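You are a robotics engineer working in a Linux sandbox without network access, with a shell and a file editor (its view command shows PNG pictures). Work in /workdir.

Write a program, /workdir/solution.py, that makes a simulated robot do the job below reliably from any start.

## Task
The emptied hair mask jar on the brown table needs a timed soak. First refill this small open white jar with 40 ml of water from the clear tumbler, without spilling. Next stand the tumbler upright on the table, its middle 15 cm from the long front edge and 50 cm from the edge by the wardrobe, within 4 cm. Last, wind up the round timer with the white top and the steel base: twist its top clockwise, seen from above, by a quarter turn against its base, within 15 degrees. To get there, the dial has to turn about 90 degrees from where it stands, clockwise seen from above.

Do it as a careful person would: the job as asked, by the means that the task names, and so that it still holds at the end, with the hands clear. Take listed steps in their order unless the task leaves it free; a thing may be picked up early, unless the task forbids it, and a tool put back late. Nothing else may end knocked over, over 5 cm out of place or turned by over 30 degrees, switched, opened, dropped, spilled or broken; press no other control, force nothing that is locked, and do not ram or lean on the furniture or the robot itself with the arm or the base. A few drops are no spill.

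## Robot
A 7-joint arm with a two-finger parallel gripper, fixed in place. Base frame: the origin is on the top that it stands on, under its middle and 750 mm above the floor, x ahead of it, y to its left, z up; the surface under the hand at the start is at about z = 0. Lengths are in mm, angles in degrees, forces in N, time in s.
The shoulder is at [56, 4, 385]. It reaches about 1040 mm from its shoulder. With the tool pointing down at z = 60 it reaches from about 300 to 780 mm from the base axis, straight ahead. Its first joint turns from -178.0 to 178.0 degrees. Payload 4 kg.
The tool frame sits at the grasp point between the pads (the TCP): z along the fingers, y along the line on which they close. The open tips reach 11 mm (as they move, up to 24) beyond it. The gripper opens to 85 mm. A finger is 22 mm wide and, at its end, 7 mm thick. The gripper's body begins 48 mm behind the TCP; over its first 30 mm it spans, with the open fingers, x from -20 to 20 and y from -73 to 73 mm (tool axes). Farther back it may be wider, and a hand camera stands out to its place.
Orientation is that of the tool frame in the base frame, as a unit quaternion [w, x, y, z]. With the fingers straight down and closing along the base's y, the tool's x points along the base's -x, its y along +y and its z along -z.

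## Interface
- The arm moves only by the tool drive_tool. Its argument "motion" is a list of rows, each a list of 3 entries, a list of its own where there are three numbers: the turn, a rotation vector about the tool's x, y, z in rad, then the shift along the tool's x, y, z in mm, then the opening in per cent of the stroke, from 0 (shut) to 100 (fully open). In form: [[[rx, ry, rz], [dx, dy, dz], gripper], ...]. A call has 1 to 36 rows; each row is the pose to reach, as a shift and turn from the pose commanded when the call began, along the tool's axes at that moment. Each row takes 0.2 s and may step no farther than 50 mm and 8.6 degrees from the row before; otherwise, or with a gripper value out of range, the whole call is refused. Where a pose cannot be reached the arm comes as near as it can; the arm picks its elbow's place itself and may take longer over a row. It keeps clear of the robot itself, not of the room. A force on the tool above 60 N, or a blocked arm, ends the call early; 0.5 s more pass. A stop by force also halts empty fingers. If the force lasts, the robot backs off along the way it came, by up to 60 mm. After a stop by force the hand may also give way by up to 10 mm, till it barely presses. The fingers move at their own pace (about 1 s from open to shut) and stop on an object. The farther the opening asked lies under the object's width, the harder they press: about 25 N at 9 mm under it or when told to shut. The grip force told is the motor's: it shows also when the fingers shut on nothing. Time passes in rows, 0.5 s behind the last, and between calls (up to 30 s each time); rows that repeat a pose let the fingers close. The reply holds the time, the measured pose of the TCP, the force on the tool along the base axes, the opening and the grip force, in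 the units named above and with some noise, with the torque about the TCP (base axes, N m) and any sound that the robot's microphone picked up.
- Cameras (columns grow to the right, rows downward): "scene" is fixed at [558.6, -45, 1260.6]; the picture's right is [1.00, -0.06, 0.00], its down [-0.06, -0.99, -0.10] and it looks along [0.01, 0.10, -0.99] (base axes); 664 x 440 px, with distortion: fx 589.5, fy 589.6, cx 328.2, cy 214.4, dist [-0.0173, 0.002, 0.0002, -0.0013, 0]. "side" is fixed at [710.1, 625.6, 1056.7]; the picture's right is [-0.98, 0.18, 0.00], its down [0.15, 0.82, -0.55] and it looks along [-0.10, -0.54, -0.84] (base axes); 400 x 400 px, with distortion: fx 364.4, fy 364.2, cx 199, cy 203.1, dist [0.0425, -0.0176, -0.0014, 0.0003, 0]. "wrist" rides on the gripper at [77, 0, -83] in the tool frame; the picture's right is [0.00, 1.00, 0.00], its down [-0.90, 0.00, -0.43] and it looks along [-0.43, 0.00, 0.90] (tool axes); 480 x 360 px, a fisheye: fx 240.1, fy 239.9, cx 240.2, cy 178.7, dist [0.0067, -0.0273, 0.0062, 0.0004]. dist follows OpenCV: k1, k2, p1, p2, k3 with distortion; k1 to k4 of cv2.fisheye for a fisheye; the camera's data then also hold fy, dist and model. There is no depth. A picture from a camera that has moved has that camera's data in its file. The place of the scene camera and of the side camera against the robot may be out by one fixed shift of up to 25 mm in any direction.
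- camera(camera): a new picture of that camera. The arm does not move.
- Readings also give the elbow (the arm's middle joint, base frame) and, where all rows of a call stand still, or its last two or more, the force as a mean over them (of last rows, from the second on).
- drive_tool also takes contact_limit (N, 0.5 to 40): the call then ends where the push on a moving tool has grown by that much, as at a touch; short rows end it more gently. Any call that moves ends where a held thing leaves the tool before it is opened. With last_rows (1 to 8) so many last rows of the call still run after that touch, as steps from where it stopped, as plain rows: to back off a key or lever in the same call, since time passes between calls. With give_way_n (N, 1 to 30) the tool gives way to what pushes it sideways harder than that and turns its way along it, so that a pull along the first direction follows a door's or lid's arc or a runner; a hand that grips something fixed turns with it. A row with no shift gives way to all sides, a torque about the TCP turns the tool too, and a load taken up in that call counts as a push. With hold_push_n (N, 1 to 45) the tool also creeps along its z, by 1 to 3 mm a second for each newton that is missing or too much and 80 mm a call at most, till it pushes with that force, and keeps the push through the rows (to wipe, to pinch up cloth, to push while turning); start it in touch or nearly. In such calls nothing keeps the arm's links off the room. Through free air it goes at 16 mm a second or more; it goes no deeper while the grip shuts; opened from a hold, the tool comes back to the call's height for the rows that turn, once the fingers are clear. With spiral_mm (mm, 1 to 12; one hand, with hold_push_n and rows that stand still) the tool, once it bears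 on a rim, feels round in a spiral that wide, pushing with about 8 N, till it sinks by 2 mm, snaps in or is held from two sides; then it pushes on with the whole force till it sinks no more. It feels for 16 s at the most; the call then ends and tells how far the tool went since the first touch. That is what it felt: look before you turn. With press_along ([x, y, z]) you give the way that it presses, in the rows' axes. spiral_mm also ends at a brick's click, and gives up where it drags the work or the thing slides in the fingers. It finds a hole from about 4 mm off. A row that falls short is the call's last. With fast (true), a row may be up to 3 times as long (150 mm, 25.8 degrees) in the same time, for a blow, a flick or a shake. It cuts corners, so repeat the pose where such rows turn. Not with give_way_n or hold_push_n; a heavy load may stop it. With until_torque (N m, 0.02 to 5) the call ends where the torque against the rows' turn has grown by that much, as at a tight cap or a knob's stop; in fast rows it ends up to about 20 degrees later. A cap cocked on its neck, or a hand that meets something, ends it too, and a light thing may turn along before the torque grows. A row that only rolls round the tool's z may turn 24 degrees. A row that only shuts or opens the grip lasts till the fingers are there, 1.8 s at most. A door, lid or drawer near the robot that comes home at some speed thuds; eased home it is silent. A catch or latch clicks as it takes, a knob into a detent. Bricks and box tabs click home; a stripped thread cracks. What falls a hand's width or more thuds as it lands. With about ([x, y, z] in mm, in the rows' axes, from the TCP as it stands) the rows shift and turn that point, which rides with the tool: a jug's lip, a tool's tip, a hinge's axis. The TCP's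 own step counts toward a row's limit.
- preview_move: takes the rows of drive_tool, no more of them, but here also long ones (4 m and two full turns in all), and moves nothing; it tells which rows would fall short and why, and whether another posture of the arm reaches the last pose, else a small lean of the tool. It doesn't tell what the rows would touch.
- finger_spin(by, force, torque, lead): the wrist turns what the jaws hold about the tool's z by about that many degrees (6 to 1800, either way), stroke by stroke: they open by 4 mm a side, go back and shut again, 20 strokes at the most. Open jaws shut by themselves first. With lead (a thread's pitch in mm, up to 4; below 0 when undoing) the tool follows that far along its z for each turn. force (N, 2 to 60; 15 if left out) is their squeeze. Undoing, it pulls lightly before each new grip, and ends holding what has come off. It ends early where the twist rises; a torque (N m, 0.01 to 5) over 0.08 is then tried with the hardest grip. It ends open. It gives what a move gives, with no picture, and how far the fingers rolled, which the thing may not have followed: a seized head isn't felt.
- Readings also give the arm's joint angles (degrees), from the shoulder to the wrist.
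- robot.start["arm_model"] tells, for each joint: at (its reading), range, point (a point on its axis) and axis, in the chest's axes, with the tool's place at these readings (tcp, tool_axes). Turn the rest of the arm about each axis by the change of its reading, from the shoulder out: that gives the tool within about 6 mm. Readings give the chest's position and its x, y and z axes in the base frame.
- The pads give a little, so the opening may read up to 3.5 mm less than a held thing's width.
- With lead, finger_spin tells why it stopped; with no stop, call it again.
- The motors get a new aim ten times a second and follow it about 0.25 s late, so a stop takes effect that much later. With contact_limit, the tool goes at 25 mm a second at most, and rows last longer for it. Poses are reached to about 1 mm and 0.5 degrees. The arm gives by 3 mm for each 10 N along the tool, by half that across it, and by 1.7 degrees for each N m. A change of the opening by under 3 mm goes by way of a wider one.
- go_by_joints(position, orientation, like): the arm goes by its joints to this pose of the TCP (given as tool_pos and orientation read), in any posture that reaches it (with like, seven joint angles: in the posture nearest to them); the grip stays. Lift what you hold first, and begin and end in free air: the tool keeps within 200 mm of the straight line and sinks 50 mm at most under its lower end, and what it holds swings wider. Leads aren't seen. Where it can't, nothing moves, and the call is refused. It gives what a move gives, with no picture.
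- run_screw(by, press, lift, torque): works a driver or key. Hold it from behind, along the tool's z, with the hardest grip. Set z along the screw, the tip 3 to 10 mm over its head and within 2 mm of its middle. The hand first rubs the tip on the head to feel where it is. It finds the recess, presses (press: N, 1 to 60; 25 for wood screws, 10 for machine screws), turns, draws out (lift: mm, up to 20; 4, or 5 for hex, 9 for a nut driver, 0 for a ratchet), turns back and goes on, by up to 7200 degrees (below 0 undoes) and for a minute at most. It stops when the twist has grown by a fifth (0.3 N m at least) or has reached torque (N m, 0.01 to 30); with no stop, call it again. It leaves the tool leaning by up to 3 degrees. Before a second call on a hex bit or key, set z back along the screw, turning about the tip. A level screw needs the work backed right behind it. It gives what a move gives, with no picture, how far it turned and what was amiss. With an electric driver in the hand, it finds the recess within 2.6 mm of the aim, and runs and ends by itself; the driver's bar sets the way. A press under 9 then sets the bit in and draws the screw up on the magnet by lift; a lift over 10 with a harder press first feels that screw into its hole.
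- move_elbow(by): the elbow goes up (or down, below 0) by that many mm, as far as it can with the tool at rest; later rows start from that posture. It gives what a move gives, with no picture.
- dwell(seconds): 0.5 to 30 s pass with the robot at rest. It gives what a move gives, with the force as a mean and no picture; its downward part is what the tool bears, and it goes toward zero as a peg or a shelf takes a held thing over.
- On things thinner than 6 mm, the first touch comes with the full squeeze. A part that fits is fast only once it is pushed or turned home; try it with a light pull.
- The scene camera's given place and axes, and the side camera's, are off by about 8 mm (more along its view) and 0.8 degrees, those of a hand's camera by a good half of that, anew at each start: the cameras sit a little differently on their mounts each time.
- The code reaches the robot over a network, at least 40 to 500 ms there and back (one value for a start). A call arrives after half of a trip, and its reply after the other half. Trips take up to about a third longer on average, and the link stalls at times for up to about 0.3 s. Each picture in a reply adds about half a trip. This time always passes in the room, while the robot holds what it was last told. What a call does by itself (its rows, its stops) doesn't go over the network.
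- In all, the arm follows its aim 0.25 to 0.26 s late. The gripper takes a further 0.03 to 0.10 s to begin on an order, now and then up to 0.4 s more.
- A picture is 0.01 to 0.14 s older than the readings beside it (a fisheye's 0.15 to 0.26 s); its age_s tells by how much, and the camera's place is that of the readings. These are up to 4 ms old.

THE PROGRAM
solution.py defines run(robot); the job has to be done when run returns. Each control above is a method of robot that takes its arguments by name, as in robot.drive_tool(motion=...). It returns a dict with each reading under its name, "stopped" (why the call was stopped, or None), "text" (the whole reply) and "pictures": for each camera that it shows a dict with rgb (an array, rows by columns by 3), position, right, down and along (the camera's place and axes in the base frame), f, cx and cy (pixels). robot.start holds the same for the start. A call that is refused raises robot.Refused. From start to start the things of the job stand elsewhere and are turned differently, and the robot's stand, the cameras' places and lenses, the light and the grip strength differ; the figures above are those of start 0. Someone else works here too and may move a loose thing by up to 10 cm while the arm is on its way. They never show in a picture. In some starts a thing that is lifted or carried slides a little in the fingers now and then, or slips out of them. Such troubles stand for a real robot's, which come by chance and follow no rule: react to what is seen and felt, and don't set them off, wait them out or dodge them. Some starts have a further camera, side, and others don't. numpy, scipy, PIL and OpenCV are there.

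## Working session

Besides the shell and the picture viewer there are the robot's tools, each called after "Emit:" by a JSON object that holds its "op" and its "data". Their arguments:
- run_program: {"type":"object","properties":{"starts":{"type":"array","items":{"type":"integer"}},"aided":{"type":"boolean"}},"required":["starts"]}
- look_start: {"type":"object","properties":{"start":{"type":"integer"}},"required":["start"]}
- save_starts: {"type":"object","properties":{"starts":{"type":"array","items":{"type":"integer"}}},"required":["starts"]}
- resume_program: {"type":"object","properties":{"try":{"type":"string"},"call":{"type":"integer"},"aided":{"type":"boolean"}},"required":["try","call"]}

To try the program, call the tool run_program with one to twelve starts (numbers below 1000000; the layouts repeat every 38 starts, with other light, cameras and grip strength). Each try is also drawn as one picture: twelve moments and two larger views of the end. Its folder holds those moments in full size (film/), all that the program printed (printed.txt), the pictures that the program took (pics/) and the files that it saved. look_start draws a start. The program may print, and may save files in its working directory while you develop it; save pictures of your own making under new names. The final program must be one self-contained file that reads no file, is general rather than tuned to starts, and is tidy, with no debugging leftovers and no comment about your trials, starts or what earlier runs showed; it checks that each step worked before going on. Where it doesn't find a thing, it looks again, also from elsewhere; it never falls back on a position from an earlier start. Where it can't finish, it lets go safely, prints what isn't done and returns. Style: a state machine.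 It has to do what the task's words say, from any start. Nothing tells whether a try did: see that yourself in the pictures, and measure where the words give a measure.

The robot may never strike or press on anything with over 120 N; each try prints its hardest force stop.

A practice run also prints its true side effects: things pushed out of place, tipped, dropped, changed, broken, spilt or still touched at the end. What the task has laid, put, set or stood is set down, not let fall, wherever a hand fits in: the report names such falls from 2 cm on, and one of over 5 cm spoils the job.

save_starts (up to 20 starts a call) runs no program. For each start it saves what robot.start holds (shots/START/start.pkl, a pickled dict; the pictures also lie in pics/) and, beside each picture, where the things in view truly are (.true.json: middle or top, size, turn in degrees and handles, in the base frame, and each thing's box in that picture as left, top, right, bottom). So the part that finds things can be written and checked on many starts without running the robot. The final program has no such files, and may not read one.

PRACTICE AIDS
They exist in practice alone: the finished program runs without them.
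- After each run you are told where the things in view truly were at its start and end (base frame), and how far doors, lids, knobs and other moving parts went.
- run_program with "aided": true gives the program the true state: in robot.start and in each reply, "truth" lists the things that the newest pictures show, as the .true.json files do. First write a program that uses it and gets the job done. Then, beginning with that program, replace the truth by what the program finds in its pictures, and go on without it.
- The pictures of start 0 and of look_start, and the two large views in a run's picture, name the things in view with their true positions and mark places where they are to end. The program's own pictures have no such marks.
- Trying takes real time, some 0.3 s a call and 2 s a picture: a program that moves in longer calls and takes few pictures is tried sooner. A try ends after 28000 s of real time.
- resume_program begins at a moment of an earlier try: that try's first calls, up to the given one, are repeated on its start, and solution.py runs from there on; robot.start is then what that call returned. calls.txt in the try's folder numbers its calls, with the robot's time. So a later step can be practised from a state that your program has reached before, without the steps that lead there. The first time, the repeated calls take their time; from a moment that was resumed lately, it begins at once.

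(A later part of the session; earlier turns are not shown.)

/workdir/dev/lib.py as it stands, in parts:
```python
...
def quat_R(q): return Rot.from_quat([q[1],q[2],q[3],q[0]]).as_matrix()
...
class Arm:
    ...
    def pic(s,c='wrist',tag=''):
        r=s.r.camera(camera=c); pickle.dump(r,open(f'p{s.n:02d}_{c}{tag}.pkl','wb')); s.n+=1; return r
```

View /workdir/pics/m.png

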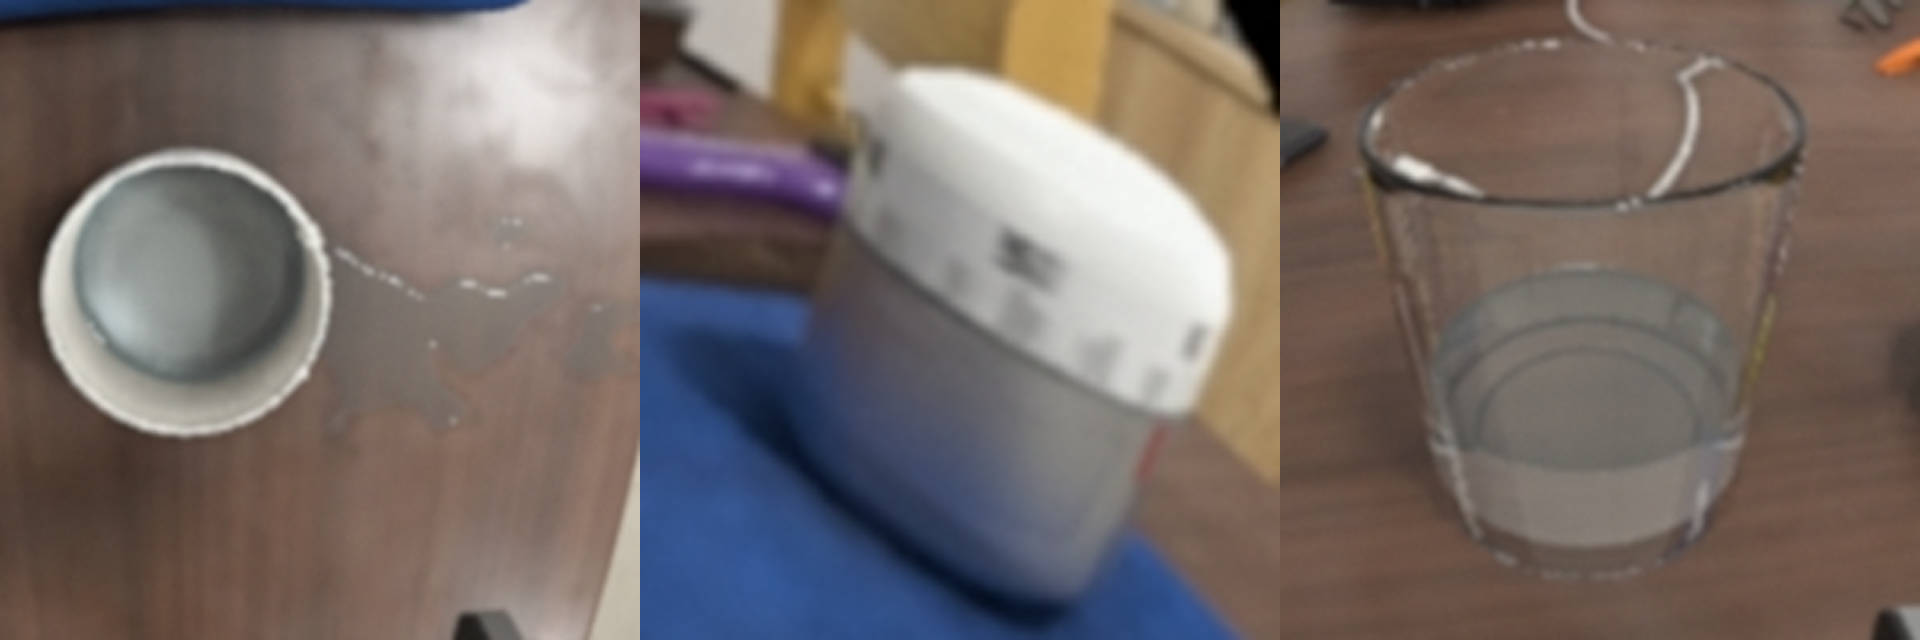

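View /workdir/runs/005_start0/film.png

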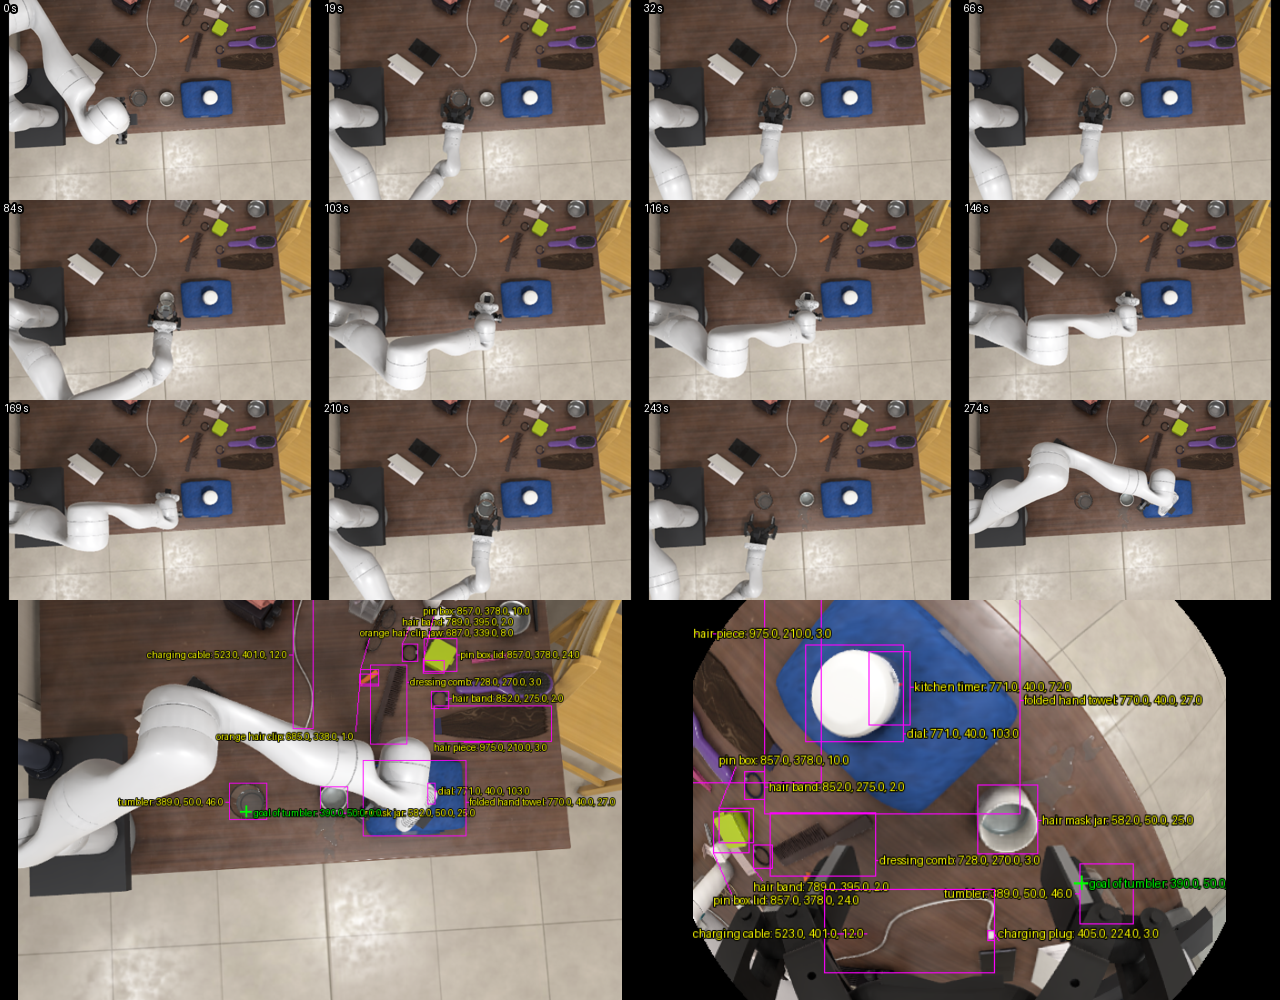

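```bash
cd /workdir; cat > dev/vis.py <<'E'
import numpy as np, cv2, pickle, json, glob
from scipy.ndimage import map_coordinates, gaussian_filter
from scipy.optimize import least_squares, minimize
from lib import *
class View:
    def __init__(s,pic,p=None,R=None,shift=np.zeros(3)):
        s.pic=pic; s.rgb=pic['rgb'].astype(np.float32); s.A=np.array([pic['right'],pic['down'],pic['along']],float)
        s.p,s.R=p,R; s.o=np.array(pic['position'],float)+(R@shift if R is not None else 0)
        s.g=s.rgb.mean(2)
    def px(s,P):
        c=(np.asarray(P,float)-s.o)@s.A.T; r=np.hypot(c[...,0],c[...,1])+1e-9; t=np.arctan2(r,c[...,2]); k=s.pic['dist']
        d=t*(1+k[0]*t**2+k[1]*t**4+k[2]*t**6+k[3]*t**8)/r
        return np.stack([s.pic['f']*d*c[...,0]+s.pic['cx'],s.pic['fy']*d*c[...,1]+s.pic['cy']],-1)
    def at(s,img,uv): return map_coordinates(img,[uv[...,1],uv[...,0]],order=1,mode='nearest')
def circ(c,r,n=120):
    a=np.arange(n)*2*np.pi/n; return np.array(c)+r*np.c_[np.cos(a),np.sin(a),0*a]
def shot(i):
    s=pickle.load(open(f'/workdir/shots/{i}/start.pkl','rb')); T={}
    for f in sorted(glob.glob(f'/workdir/shots/{i}/pics/*.true.json')):
        for t in json.load(open(f))['things']: T.setdefault(t['name'],t)
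    return s,T
def draw(v,sets,box,sc):
    x0,y0,x1,y1=box
    im=cv2.resize(v.pic['rgb'][y0:y1,x0:x1,::-1].copy(),None,fx=sc,fy=sc,interpolation=cv2.INTER_CUBIC)
    for P,col in sets:
        for u,w in v.px(P): cv2.circle(im,(int(round((u-x0+.5)*sc-.5)),int(round((w-y0+.5)*sc-.5))),1,col,-1)
    return im
E
cd dev; python - <<'E'
from vis import *
ims=[]
for i in (2,4,8,15):
    s,T=shot(i); p=np.array(s['tool_pos']); R=quat_R(s['orientation']); v=View(s['pictures']['wrist'],p,R)
    print(i,(R.T@(v.o-p)).round(1),(v.A@R).round(3).tolist(),v.pic['cx'],v.pic['cy'],v.pic['dist'])
    P=[]
    for sg in (-1,1):
        c=[(-11,42.5,-26),(-11,42.5,11),(11,42.5,11),(11,49.5,11),(11,49.5,-26),(11,42.5,-26),(11,42.5,11)]
        for a,b in zip(c,c[1:]): P+=list(np.linspace(a,b,10)*[1,sg,1])
    ims.append(draw(v,[(p+np.array(P)@R.T,(0,0,255))],(0,190,480,360),2))
cv2.imwrite('../pics/m.png',np.vstack([np.hstack(ims[:2]),np.hstack(ims[2:])]))
E
```

```text
2 [ 76.8   0.  -83.6] [[-0.0, 1.0, 0.001], [-0.902, 0.0, -0.431], [-0.431, -0.001, 0.902]] 240.2 178.7 [ 0.0067 -0.0273  0.0062  0.0004]
4 [ 77.    0.2 -83.6] [[-0.002, 1.0, 0.001], [-0.903, -0.001, -0.43], [-0.43, -0.001, 0.903]] 240.2 178.7 [ 0.0067 -0.0273  0.0062  0.0004]
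8 [ 76.8   0.6 -83.7] [[0.002, 1.0, -0.002], [-0.903, 0.001, -0.43], [-0.43, 0.002, 0.903]] 240.2 178.7 [ 0.0067 -0.0273  0.0062  0.0004]
15 [ 76.6  -0.3 -83.7] [[-0.0, 1.0, 0.0], [-0.903, -0.0, -0.43], [-0.43, -0.001, 0.903]] 240.2 178.7 [ 0.0067 -0.0273  0.0062  0.0004]
```

View /workdir/pics/m.png

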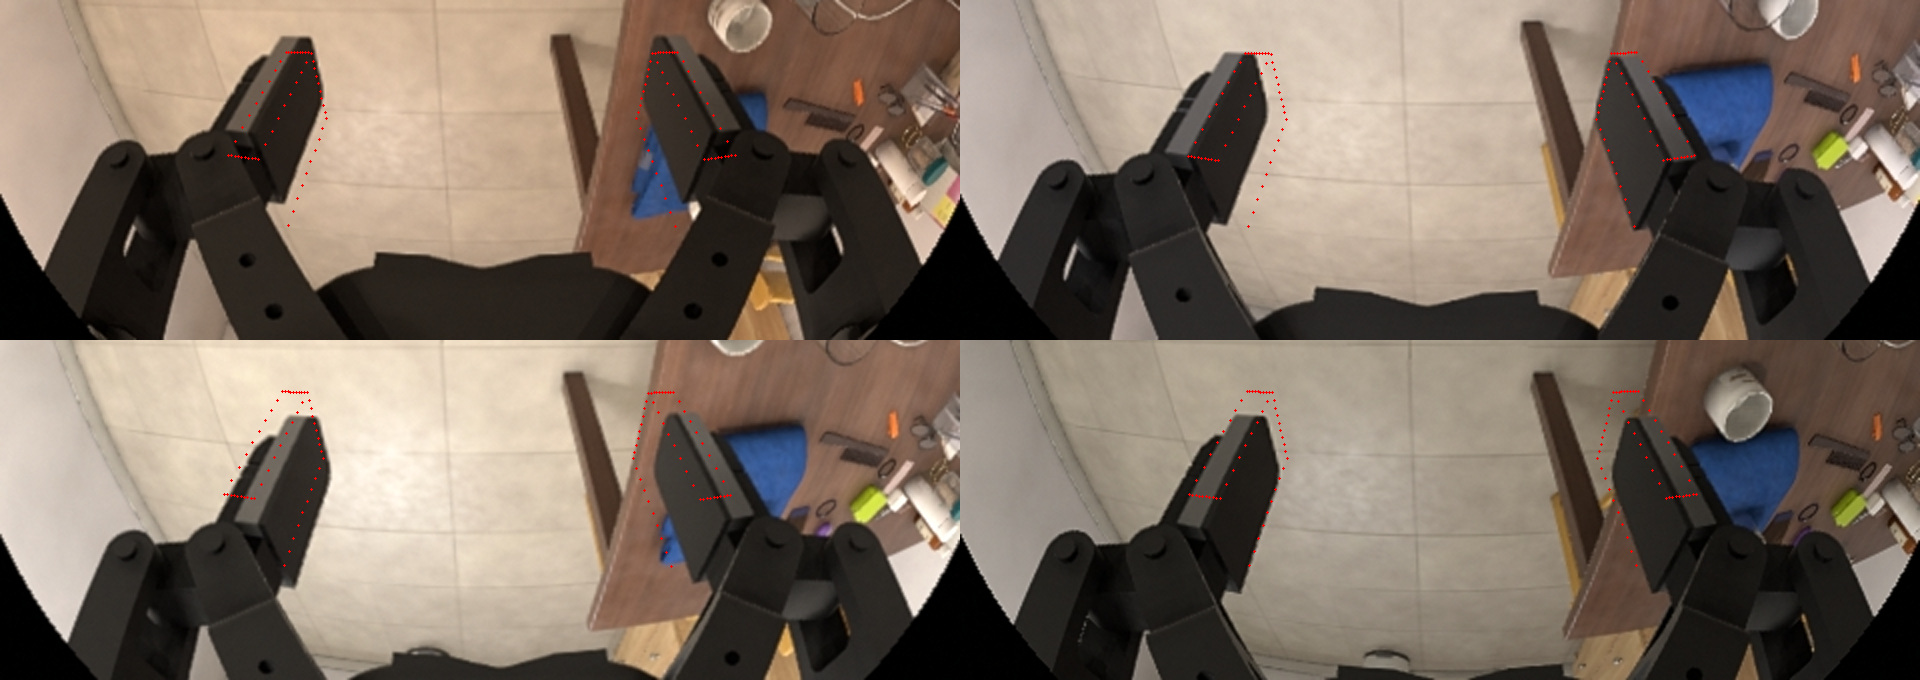

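```bash
cd /workdir/dev; cat >> vis.py <<'E'
MOUNT=np.array([76.9,0,-83.6]); sa=0.4305; ca=np.sqrt(1-sa*sa); MA=np.array([[0,1,0],[-ca,0,-sa],[-sa,0,ca]])
def mkview(pic,shift=np.zeros(3)):
    A=np.array([pic['right'],pic['down'],pic['along']],float); R=A.T@MA; p=pic['position']-R@MOUNT
    return View(pic,p,R,np.array(shift))
def finger_pts():
    P=[];N=[]
    for sg in (-1,1):
        for a,b,n,k in (((-11,42.5,-22),(-11,42.5,9),(0,-1,0),10),((-9,42.5,11),(9,42.5,11),(0,-1,0),10),((11,43.8,11),(11,48.5,11),(0.6,0,0.8),10),((11,49.5,9.5),(11,49.5,4),(0,1,0),4)):
            P+=list(np.linspace(a,b,k)*[1,sg,1]); N+=[np.array(n)*[1,sg,1]]*k
    return np.array(P),np.array(N)
def calib(pic):
    v=mkview(pic); P,N=finger_pts(); L=gaussian_filter(v.rgb.max(2),0.7)
    def score(S,e):
        S=np.atleast_2d(S)[:,None]
        o=v.at(L,v.px(v.p+(P+e*N-S)@v.R.T)); i=v.at(L,v.px(v.p+(P-e*N-S)@v.R.T))
        return np.tanh((o-i)/60).mean(1)
    g=np.arange(-10,10.1,1.25); G=np.stack(np.meshgrid(g,g,g),-1).reshape(-1,3)
    s=G[np.argmax(score(G,1.0))]
    r=minimize(lambda s:-score(s,0.5)[0],s,method='Nelder-Mead',options=dict(initial_simplex=s+np.vstack([np.zeros(3),np.eye(3)]),xatol=.02))
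    return r.x,-r.fun
def load(f): return pickle.load(open(f,'rb'))['pictures']['wrist']
E
python - <<'E'
from vis import *
S=[]
for i in range(40):
    s,T=shot(i); sh,sc=calib(s['pictures']['wrist']); S.append(sh); print(i,sh.round(1),round(sc,2),end=' | ')
print(); print(np.mean(S,0),np.std(S,0))
for f in ['004_start0/p00_wrist','004_start0/p01_wrist','004_start0/p02_wrist','005_start0/p13_wristjar','005_start0/p14_wristtimer']:
    print(f,calib(load(f'../runs/{f}.pkl')))
sh=S[0]
ims=[]
R_,G_=(0,0,255),(0,255,0)
v=mkview(load('../runs/004_start0/p02_wrist.pkl'),sh); ims.append(draw(v,[(circ([455,58,92],39,40),R_),(circ([455,58,0],32,40),R_),(circ([455,58,32],32.5,40),G_)],(150,50,310,220),4))
v=mkview(load('../runs/004_start0/p01_wrist.pkl'),sh); ims.append(draw(v,[(circ([582,50,49],32,40),R_),(circ([582,50,0],30,40),R_)],(150,80,310,250),4))
v=mkview(load('../runs/005_start0/p14_wristtimer.pkl'),sh); ims.append(draw(v,[(circ([770,40,116],27,40),R_),(circ([770,40,90],31,40),G_)],(190,80,350,250),4))
a=np.hstack(ims)
v=mkview(load('../runs/004_start0/p04_wrist.pkl'),sh); b=draw(v,[(circ([455,58,92],39,60),R_),(circ([455,58,32],32.5,40),G_)],(80,100,400,360),3)
v=mkview(load('../runs/004_start0/p00_wrist.pkl'),sh); c=draw(v,[(circ([455,58,92],39,30),R_),(circ([582,50,49],32,30),R_),(np.linspace([200,-100,0],[700,-100,0],30),G_)],(130,20,322,176),5)
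cv2.imwrite('../pics/m.png',np.vstack([a,np.hstack([b,c])]))
E
```

```text
0 [ 3.   7.7 -0. ] 0.49 | 1 [-2.3 -1.6  0.5] 0.39 | 2 [-5.1 -0.3 -0.5] 0.58 | 3 [-7.2  3.1  6.6] 0.55 | 4 [-3.4  2.8  5.1] 0.62 | 5 [ 4.9  5.4 -5. ] 0.56 | 6 [-7.1  0.7  9.9] 0.55 | 7 [ 1.1 -0.4 -2.8] 0.4 | 8 [ 1.5 -3.1  6.9] 0.62 | 9 [-2.3 -1.2  3.3] 0.49 | 10 [ 2.5 -0.6  2.4] 0.65 | 11 [-1.8 -1.4  2.5] 0.63 | 12 [4.4 2.6 9.1] 0.64 | 13 [0.9 2.4 2. ] 0.52 | 14 [-1.3  3.7  6.4] 0.37 | 15 [-0.4 -1.1  9.5] 0.55 | 16 [ 2.1 -3.   1.1] 0.55 | 17 [ 6.7  1.8 -1.2] 0.37 | 18 [5.6 2.5 2.3] 0.61 | 19 [-1.6 -6.5  3.2] 0.38 | 20 [4.3 1.7 0.5] 0.62 | 21 [ 2.   6.8 -2.5] 0.57 | 22 [ 1.6  4.9 -1.5] 0.57 | 23 [-3.6  1.3  3.5] 0.43 | 24 [ 1.  -1.5  0.5] 0.54 | 25 [3.7 1.4 7.4] 0.44 | 26 [ 2.6  1.1 -1.2] 0.34 | 27 [-4.2  0.2 10.7] 0.54 | 28 [ 3.7  4.7 -6.4] 0.59 | 29 [-2.6  3.6  5.3] 0.48 | 30 [-3.5  0.3  1.6] 0.42 | 31 [ 2.1 -3.6 -5.4] 0.43 | 32 [ 1.4  1.7 -4.1] 0.34 | 33 [ 7.7 -1.  -0.5] 0.4 | 34 [1.  3.5 6.8] 0.58 | 35 [-2.7  1.5  5.5] 0.36 | 36 [ 3.4  1.7 -1.3] 0.6 | 37 [ 1.7 -5.8  8.3] 0.51 | 38 [ 1.2 -5.2  1.5] 0.56 | 39 [-0.3 -5.8  3.3] 0.47 | 
[0.52031365 0.63174466 2.32825011] [3.50841244 3.3145872  4.3612615 ]
004_start0/p00_wrist (array([-1.32337541,  4.96045703,  5.04514864]), np.float64(0.5473660826683044))
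004_start0/p01_wrist (array([3.5243941 , 3.40067909, 0.52892755]), np.float64(0.18573014438152313))
004_start0/p02_wrist (array([-2.84078698,  4.99379421,  3.83965968]), np.float64(0.23764489591121674))
005_start0/p13_wristjar (array([-1.50747603,  5.0378964 ,  5.35926294]), np.float64(0.38187968730926514))
005_start0/p14_wristtimer (array([-1.1643682 ,  4.90065895,  5.38251003]), np.float64(0.5846696496009827))
```

View /workdir/pics/m.png

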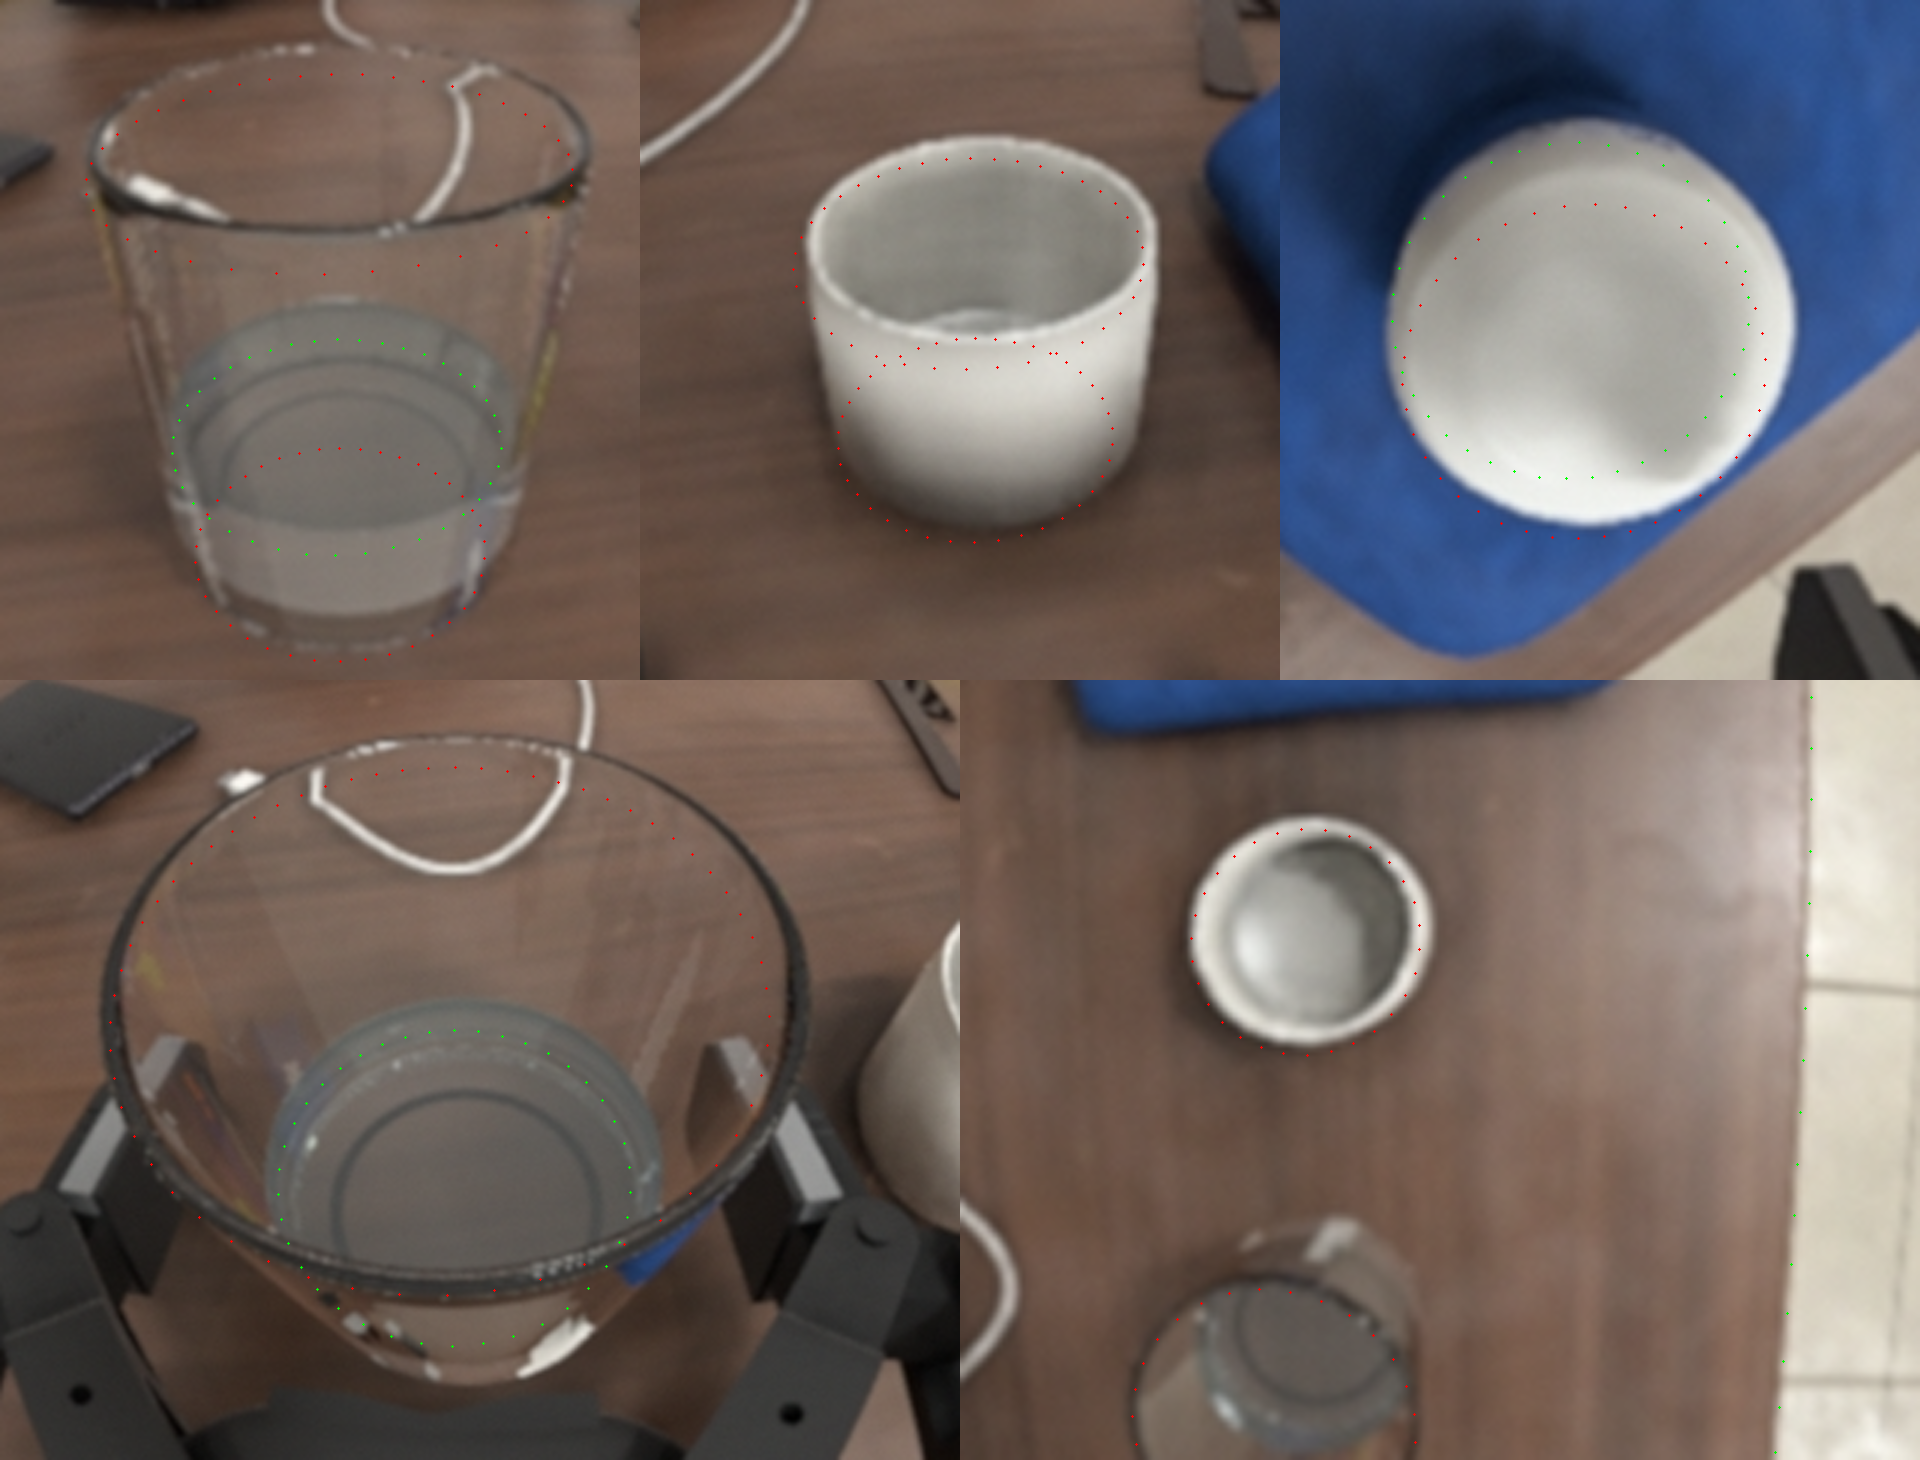

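```bash
cd /workdir/dev; python - <<'E'
from vis import *
sh=[-1.3,5,5.2]
ims=[]
R_,G_=(0,0,255),(0,255,0)
v=mkview(load('../runs/004_start0/p02_wrist.pkl'),sh); ims.append(draw(v,[(circ([455,58,92],39,40),R_),(circ([455,58,0],32,40),R_),(circ([455,58,32],32.5,40),G_)],(150,50,310,220),4))
v=mkview(load('../runs/004_start0/p01_wrist.pkl'),sh); ims.append(draw(v,[(circ([582,50,49],32,40),R_),(circ([582,50,0],30,40),R_)],(150,80,310,250),4))
v=mkview(load('../runs/005_start0/p14_wristtimer.pkl'),sh); ims.append(draw(v,[(circ([770,40,116],27,40),R_),(circ([770,40,90],31,40),G_)],(190,80,350,250),4))
a=np.hstack(ims)
v=mkview(load('../runs/004_start0/p04_wrist.pkl'),sh); b=draw(v,[(circ([455,58,92],39,60),R_),(circ([455,58,32],32.5,40),G_)],(80,100,400,360),3)
s,T=shot(4); v=mkview(s['pictures']['wrist'],[-3.4,2.8,5.1]); c=draw(v,[(v.p+finger_pts()[0]@v.R.T,R_)],(0,165,240,360),4)
for x in range(0,240,20): cv2.line(c,(x*4,0),(x*4,15),(255,0,0)); cv2.putText(c,str(x),(x*4,30),0,.4,(255,0,0))
for y in range(180,360,20): cv2.line(c,(945,(y-165)*4),(960,(y-165)*4),(255,0,0)); cv2.putText(c,str(y),(915,(y-165)*4),0,.4,(255,0,0))
cv2.imwrite('../pics/m.png',np.vstack([a,np.hstack([b,c])]))
E
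```

```text
(no output)
```

View /workdir/pics/m.png

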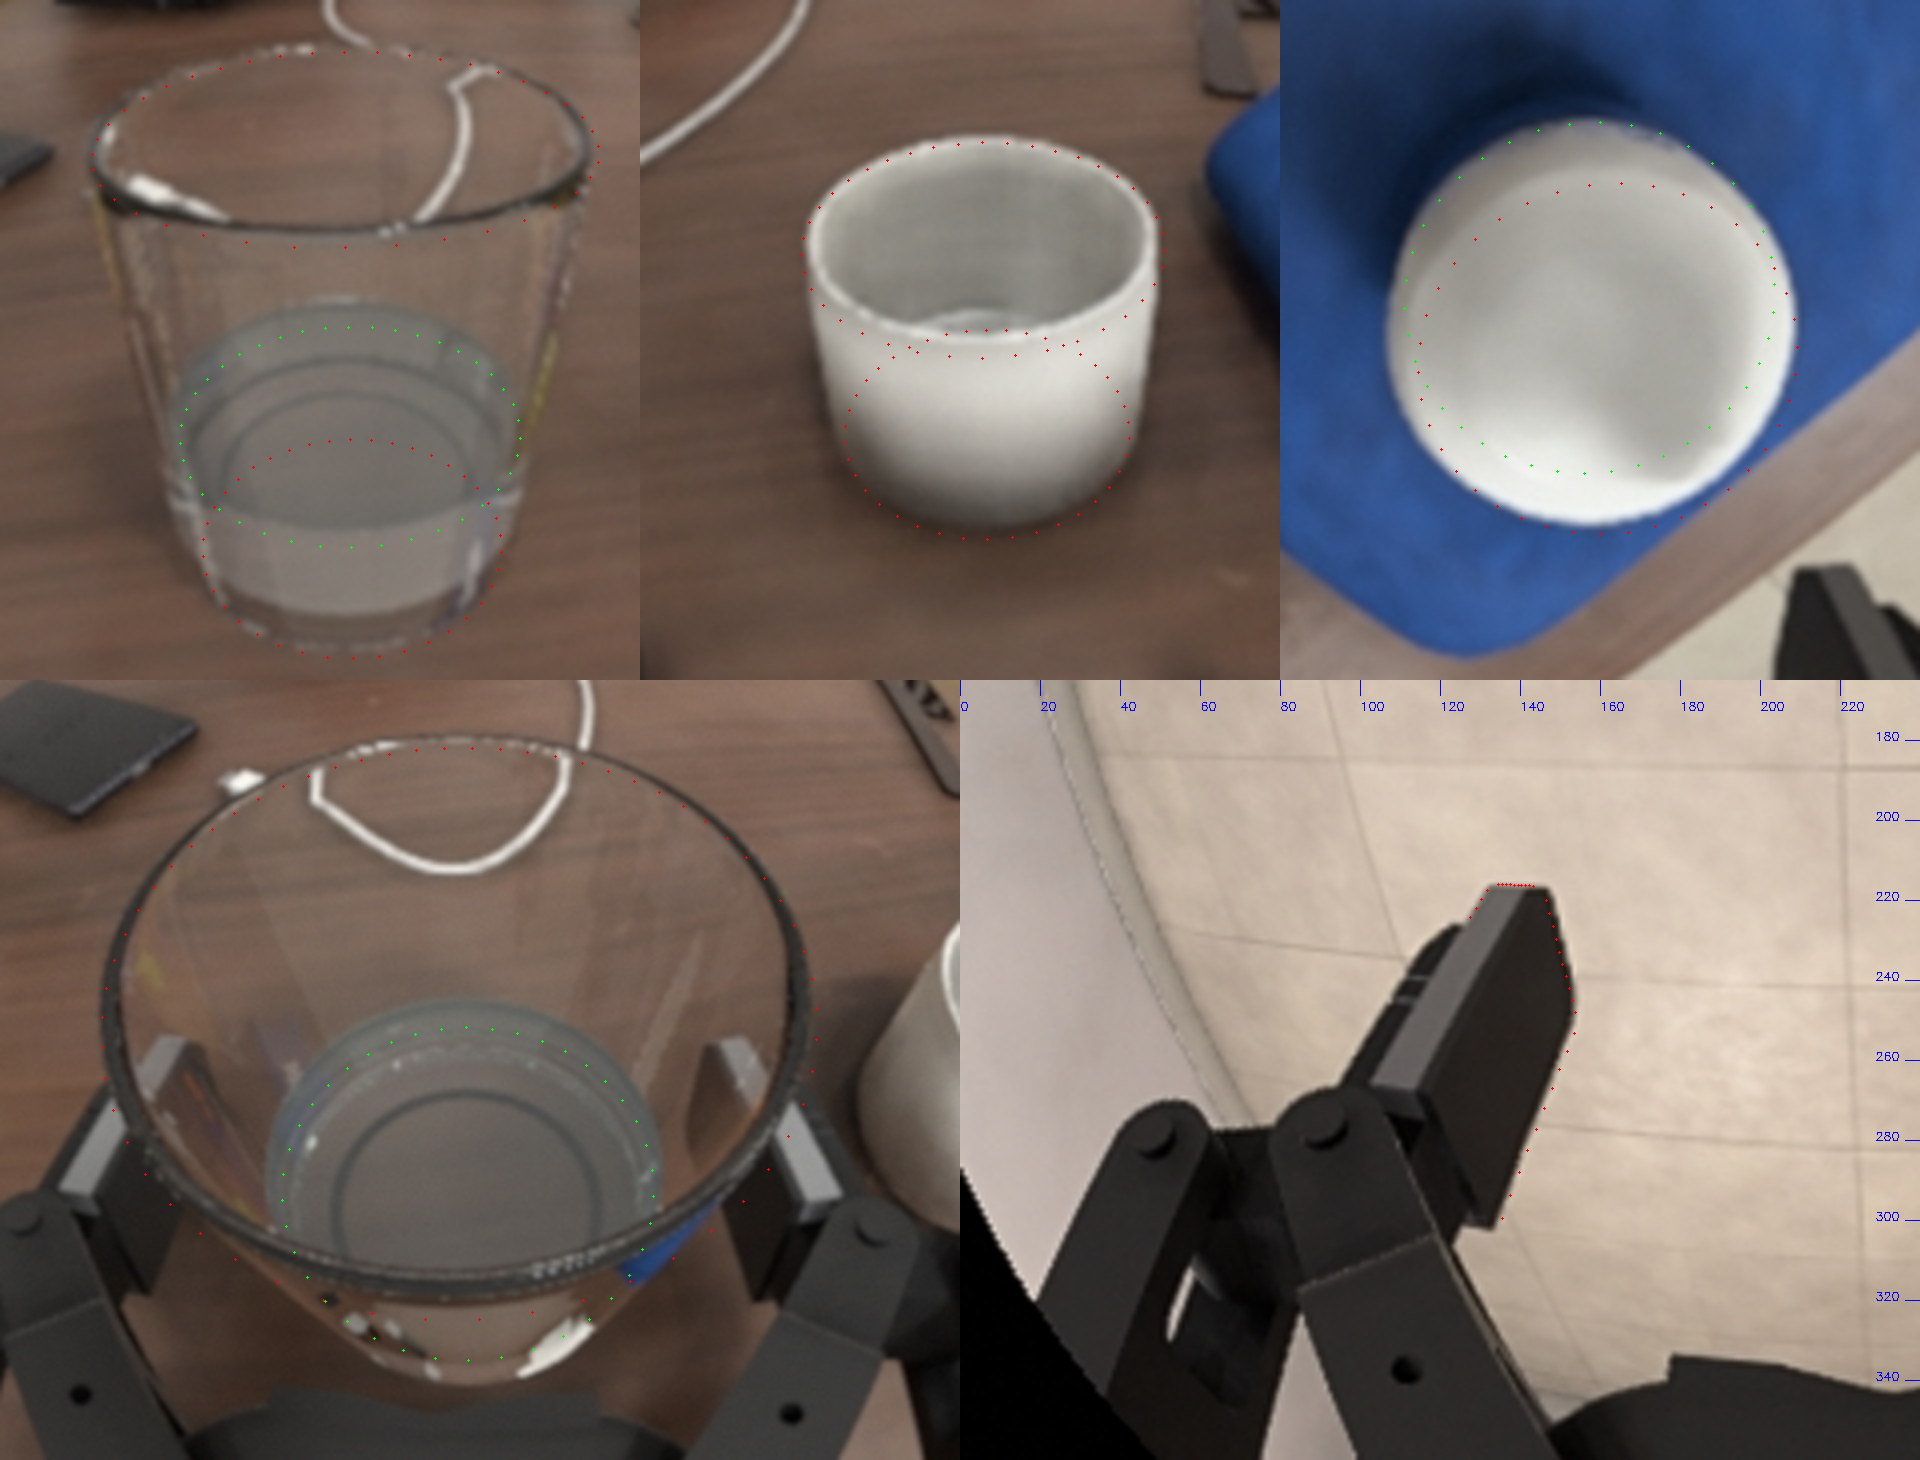

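```bash
cd /workdir/dev; cat > geo.py <<'E'
from vis import *
np.set_printoptions(precision=2,suppress=True,linewidth=200)
def view6(pic,c):
    v=mkview(pic,c[:3]); v.A=Rot.from_rotvec(np.radians(c[3:6])).as_matrix()@v.A; return v
def normals(uv):
    t=np.roll(uv,-1,0)-np.roll(uv,1,0); n=np.c_[t[:,1],-t[:,0]]; n/=np.linalg.norm(n,axis=1)[:,None]
    return n*np.sign(((uv-uv.mean(0))*n).sum())
def snap(v,P,kind,w=4):
    uv=v.px(P); n=normals(uv); d=np.arange(-w,w+.01,.1); U=uv[:,None]+d[None,:,None]*n[:,None]
    g=gaussian_filter(v.rgb[...,0],.6)
    if kind=='ridge':
        k=np.clip(240*2.2/np.linalg.norm(P-v.o,axis=1),2,9)[:,None,None]*n[:,None]
        c=(v.at(g,U)+v.at(g,U+.3*k)+v.at(g,U-.3*k))/3
        s=v.at(g,U+k)+v.at(g,U-k)-2*c
    elif kind=='white':
        g=gaussian_filter(v.rgb[...,2],.6); s=v.at(g,U-n[:,None])-v.at(g,U+n[:,None])
    else:
        g=gaussian_filter(300*(v.rgb[...,0]-v.rgb[...,2])/(v.rgb.sum(2)+20),.7); s=v.at(g,U+1.5*n[:,None])-v.at(g,U-1.5*n[:,None])
    i=s.argmax(1); return uv+d[i,None]*n,n,s.max(1)
if __name__=='__main__':
    F=lambda f: load(f'../runs/{f}.pkl')
    obs=[('004_start0/p00_wrist','tj'),('004_start0/p01_wrist','tj'),('004_start0/p02_wrist','tj'),('004_start0/p04_wrist','tj'),('005_start0/p13_wristjar','j'),('005_start0/p03_wrist56','j')]
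    obs=[(F(f),k) for f,k in obs]+[(shot(0)[0]['pictures']['wrist'],'tj')]
    x=np.array([-1,5,3,0,0,0,455,58,91.5,39,582,50,49,31.5])
    x0=x.copy(); sig=np.array([9,9,9,.5,.5,.5,.4,.4,.4,2,.4,.4,.4,2])
    for it in range(4):
        D=[]
        for pic,ks in obs:
            v=view6(pic,x)
            for k in ks:
                c=x[6:10] if k=='t' else x[10:14]; P=circ(c[:3],c[3])
                uv,n,s=snap(v,P,'ridge' if k=='t' else 'white',5 if it<2 else 3)
                ok=s>20
                if k=='j': ok&=((P-c[:3])*(P-v.o)).sum(1)>0
                D.append((pic,k,uv,n,ok))
        def res(x):
            r=[3*(x-x0)/sig]
            for pic,k,uv,n,ok in D:
                c=x[6:10] if k=='t' else x[10:14]
                r.append(((view6(pic,x).px(circ(c[:3],c[3]))-uv)*n).sum(1)[ok])
            return np.concatenate(r)
        r=least_squares(res,x,loss='soft_l1',f_scale=.7); x=r.x; print(x,np.median(abs(r.fun)))
    for pic,_ in obs[1:4]:
        v=view6(pic,x); w=np.array([39,35.])
        for it in range(4):
            uv,n,s=snap(v,circ([x[6],x[7],w[0]],w[1]),'water',4); ok=s>5
            r=least_squares(lambda w:((v.px(circ([x[6],x[7],w[0]],w[1]))-uv)*n).sum(1)[ok],w,loss='soft_l1',f_scale=.5); w=r.x
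        print('water',w,ok.sum(),np.median(abs(r.fun)))
    v=view6(F('005_start0/p13_wristjar'),x); w=np.array([18,29.])
    for it in range(4):
        P=circ([x[10],x[11],w[0]],w[1]); uv=v.px(P); n=normals(uv); d=np.arange(-4,4,.1); U=uv[:,None]+d[None,:,None]*n[:,None]
        s=v.at(v.rgb[...,0],U+n[:,None])-v.at(v.rgb[...,0],U-n[:,None]); uv=uv+d[s.argmax(1),None]*n
        r=least_squares(lambda w:((v.px(circ([x[10],x[11],w[0]],w[1]))-uv)*n).sum(1),w,loss='soft_l1',f_scale=.5); w=r.x
    print('jar water',w,np.median(abs(r.fun)))
E
python geo.py
```

```text
[ -1.69   4.77   2.9   -0.05  -0.2   -0.32 454.71  58.37  92.64  38.81 581.74  50.36  50.19  30.93] 0.4669216152038738
[ -1.62   4.91   2.71  -0.03  -0.17  -0.33 454.66  58.56  92.76  38.9  581.79  50.31  50.24  30.97] 0.43370251325112524
[ -1.65   4.92   2.69  -0.04  -0.16  -0.32 454.65  58.6   92.76  38.89 581.79  50.31  50.22  30.98] 0.4131209515705566
[ -1.65   4.93   2.68  -0.04  -0.16  -0.33 454.66  58.61  92.77  38.89 581.8   50.31  50.21  30.98] 0.40588756856623975
water [34.23 35.79] 91 0.6993164609872892
water [36.09 34.11] 86 0.6488752466207233
water [35.55 34.74] 101 0.43236079442716024
jar water [23.05 28.72] 0.5124341485665955
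```

```bash
cd /workdir/dev; python - <<'E'
from geo import *
def kept(th,floor,head=0):
    z=np.linspace(floor,92.5,400); r=37.8-(92.5-z)*.055; t=np.radians(th)
    x0=37.8-((92.5-z)*np.cos(t)+head)/np.sin(t); c=np.clip(x0/r,-1,1)
    return np.trapezoid(r*r*(np.arccos(c)-c*np.sqrt(1-c*c)),z)/1000
for fl in (6,9,12):
    z=np.linspace(fl,35.5,100); V=np.trapezoid(np.pi*(37.8-(92.5-z)*.055)**2,z)/1000
    for h in (0,2,4): print(fl,round(V,1),h,[round(V-kept(t,fl,h),1) for t in (56,60,62,64,66,68,70,72,74,76,78,80)])
x=np.array([-1.65,4.93,2.68,-0.04,-0.16,-0.33])
import re
for f in ('p00_wristup','p12_wristafter'):
    r=pickle.load(open(f'../runs/005_start0/{f}.pkl','rb')); v=view6(r['pictures']['wrist'],x); t=[t for t in r['truth'] if t['name']=='tumbler'][0]; c=np.array(t['centre'])+[0,0,46.7]
    for it in range(4):
        uv,n,s=snap(v,circ(c,38.9),'ridge',5); ok=s>20
        c=least_squares(lambda c:((v.px(circ(c,38.9))-uv)*n).sum(1)[ok],c,loss='soft_l1',f_scale=.5).x
    print(t,c,v.R.T@(c-v.p))
    g=gaussian_filter(300*(v.rgb[...,0]-v.rgb[...,2])/(v.rgb.sum(2)+20),.7); S=[]
    H=np.arange(12,50,.5)
    for h in H:
        uv=v.px(circ(c-[0,0,92.7-h],37.8-(92.5-h)*.055)); n=normals(uv)
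        S.append(np.tanh((v.at(g,uv+1.5*n)-v.at(g,uv-1.5*n))/8).mean())
    print(dict(zip(H.tolist(),np.round(S,2).tolist())))
E
```

```text
6 106.2 0 [np.float64(-14.8), np.float64(8.5), np.float64(19.4), np.float64(29.9), np.float64(39.8), np.float64(49.2), np.float64(58.1), np.float64(66.4), np.float64(74.1), np.float64(81.3), np.float64(87.8), np.float64(93.7)]
6 106.2 2 [np.float64(-27.2), np.float64(-3.4), np.float64(8.0), np.float64(18.8), np.float64(29.2), np.float64(39.0), np.float64(48.4), np.float64(57.2), np.float64(65.5), np.float64(73.2), np.float64(80.4), np.float64(87.0)]
6 106.2 4 [np.float64(-39.9), np.float64(-15.6), np.float64(-4.0), np.float64(7.2), np.float64(18.0), np.float64(28.2), np.float64(38.0), np.float64(47.3), np.float64(56.1), np.float64(64.3), np.float64(72.0), np.float64(79.2)]
9 95.9 0 [np.float64(-16.3), np.float64(5.5), np.float64(15.7), np.float64(25.4), np.float64(34.6), np.float64(43.3), np.float64(51.5), np.float64(59.2), np.float64(66.4), np.float64(73.0), np.float64(79.0), np.float64(84.3)]
9 95.9 2 [np.float64(-28.3), np.float64(-5.9), np.float64(4.7), np.float64(14.8), np.float64(24.4), np.float64(33.6), np.float64(42.3), np.float64(50.5), np.float64(58.1), np.float64(65.3), np.float64(71.9), np.float64(77.9)]
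9 95.9 4 [np.float64(-40.7), np.float64(-17.7), np.float64(-6.8), np.float64(3.6), np.float64(13.7), np.float64(23.2), np.float64(32.3), np.float64(40.9), np.float64(49.1), np.float64(56.7), np.float64(63.9), np.float64(70.5)]
12 85.4 0 [np.float64(-18.2), np.float64(2.1), np.float64(11.6), np.float64(20.6), np.float64(29.1), np.float64(37.2), np.float64(44.8), np.float64(51.8), np.float64(58.4), np.float64(64.5), np.float64(70.0), np.float64(74.9)]
12 85.4 2 [np.float64(-29.8), np.float64(-8.8), np.float64(1.0), np.float64(10.4), np.float64(19.4), np.float64(27.9), np.float64(35.9), np.float64(43.4), np.float64(50.5), np.float64(57.1), np.float64(63.2), np.float64(68.8)]
12 85.4 4 [np.float64(-41.8), np.float64(-20.2), np.float64(-10.0), np.float64(-0.3), np.float64(9.1), np.float64(17.9), np.float64(26.4), np.float64(34.3), np.float64(41.9), np.float64(48.9), np.float64(55.5), np.float64(61.6)]
{'name': 'tumbler', 'centre': [454.0, 58.0, 126.0], 'size': [80.0, 78.0, 92.0], 'yaw': -126.0, 'tilt': 0, 'foot_top_z': [80.0, 172.0]} [453.72  57.96 173.4 ] [ 42.08  -0.33 -11.79]
{12.0: -0.3199999928474426, 12.5: -0.36000001430511475, 13.0: -0.38999998569488525, 13.5: -0.4099999964237213, 14.0: -0.41999998688697815, 14.5: -0.41999998688697815, 15.0: -0.4099999964237213, 15.5: -0.38999998569488525, 16.0: -0.36000001430511475, 16.5: -0.3199999928474426, 17.0: -0.2800000011920929, 17.5: -0.23999999463558197, 18.0: -0.20000000298023224, 18.5: -0.18000000715255737, 19.0: -0.15000000596046448, 19.5: -0.12999999523162842, 20.0: -0.10999999940395355, 20.5: -0.09000000357627869, 21.0: -0.07000000029802322, 21.5: -0.03999999910593033, 22.0: -0.019999999552965164, 22.5: -0.009999999776482582, 23.0: -0.0, 23.5: -0.009999999776482582, 24.0: -0.019999999552965164, 24.5: -0.03999999910593033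, 25.0: -0.05999999865889549, 25.5: -0.07999999821186066, 26.0: -0.09000000357627869, 26.5: -0.10000000149011612, 27.0: -0.10000000149011612, 27.5: -0.09000000357627869, 28.0: -0.07999999821186066, 28.5: -0.07000000029802322, 29.0: -0.05000000074505806, 29.5: -0.019999999552965164, 30.0: -0.0, 30.5: 0.029999999329447746, 31.0: 0.07000000029802322, 31.5: 0.11999999731779099, 32.0: 0.1899999976158142, 32.5: 0.27000001072883606, 33.0: 0.3700000047683716, 33.5: 0.4699999988079071, 34.0: 0.5400000214576721, 34.5: 0.5799999833106995, 35.0: 0.6000000238418579, 35.5: 0.6100000143051147, 36.0: 0.6100000143051147, 36.5: 0.6000000238418579, 37.0: 0.5799999833106995, 37.5: 0.5400000214576721, 38.0: 0.4699999988079071, 38.5: 0.3700000047683716, 39.0: 0.25999999046325684, 39.5: 0.1599999964237213, 40.0: 0.09000000357627869, 40.5: 0.05000000074505806, 41.0: 0.029999999329447746, 41.5: 0.009999999776482582, 42.0: 0.0, 42.5: -0.009999999776482582, 43.0: -0.009999999776482582, 43.5: -0.009999999776482582, 44.0: -0.009999999776482582, 44.5: -0.009999999776482582, 45.0: -0.009999999776482582, 45.5: -0.009999999776482582, 46.0: -0.009999999776482582, 46.5: -0.009999999776482582, 47.0: -0.009999999776482582, 47.5: -0.019999999552965164, 48.0: -0.019999999552965164, 48.5: -0.019999999552965164, 49.0: -0.029999999329447746, 49.5: -0.029999999329447746}
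{'name': 'tumbler', 'centre': [573.0, 3.0, 104.0], 'size': [80.0, 78.0, 92.0], 'yaw': -126.0, 'tilt': 0, 'foot_top_z': [58.0, 150.0]} [572.48   3.02 150.56] [ 41.35   0.11 -11.6 ]
{12.0: -0.3100000023841858, 12.5: -0.2800000011920929, 13.0: -0.25, 13.5: -0.23000000417232513, 14.0: -0.20000000298023224, 14.5: -0.18000000715255737, 15.0: -0.17000000178813934, 15.5: -0.17000000178813934, 16.0: -0.17000000178813934, 16.5: -0.18000000715255737, 17.0: -0.1899999976158142, 17.5: -0.20000000298023224, 18.0: -0.20999999344348907, 18.5: -0.20999999344348907, 19.0: -0.20999999344348907, 19.5: -0.1899999976158142, 20.0: -0.15000000596046448, 20.5: -0.10000000149011612, 21.0: -0.03999999910593033, 21.5: 0.03999999910593033, 22.0: 0.11999999731779099, 22.5: 0.20999999344348907, 23.0: 0.28999999165534973, 23.5: 0.3700000047683716, 24.0: 0.41999998688697815, 24.5: 0.46000000834465027, 25.0: 0.47999998927116394, 25.5: 0.5, 26.0: 0.5, 26.5: 0.5, 27.0: 0.49000000953674316, 27.5: 0.4699999988079071, 28.0: 0.4399999976158142, 28.5: 0.38999998569488525, 29.0: 0.3400000035762787, 29.5: 0.28999999165534973, 30.0: 0.25, 30.5: 0.20000000298023224, 31.0: 0.17000000178813934, 31.5: 0.14000000059604645, 32.0: 0.11999999731779099, 32.5: 0.10000000149011612, 33.0: 0.10000000149011612, 33.5: 0.09000000357627869, 34.0: 0.09000000357627869, 34.5: 0.07999999821186066, 35.0: 0.07999999821186066, 35.5: 0.07999999821186066, 36.0: 0.07000000029802322, 36.5: 0.07000000029802322, 37.0: 0.07000000029802322, 37.5: 0.07000000029802322, 38.0: 0.05999999865889549, 38.5: 0.05999999865889549, 39.0: 0.05999999865889549, 39.5: 0.05999999865889549, 40.0: 0.05999999865889549, 40.5: 0.05999999865889549, 41.0: 0.07000000029802322, 41.5: 0.09000000357627869, 42.0: 0.10999999940395355, 42.5: 0.12999999523162842, 43.0: 0.14000000059604645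, 43.5: 0.14000000059604645, 44.0: 0.14000000059604645, 44.5: 0.12999999523162842, 45.0: 0.10999999940395355, 45.5: 0.09000000357627869, 46.0: 0.07000000029802322, 46.5: 0.05000000074505806, 47.0: 0.029999999329447746, 47.5: 0.019999999552965164, 48.0: 0.009999999776482582, 48.5: 0.009999999776482582, 49.0: 0.009999999776482582, 49.5: 0.0}
```

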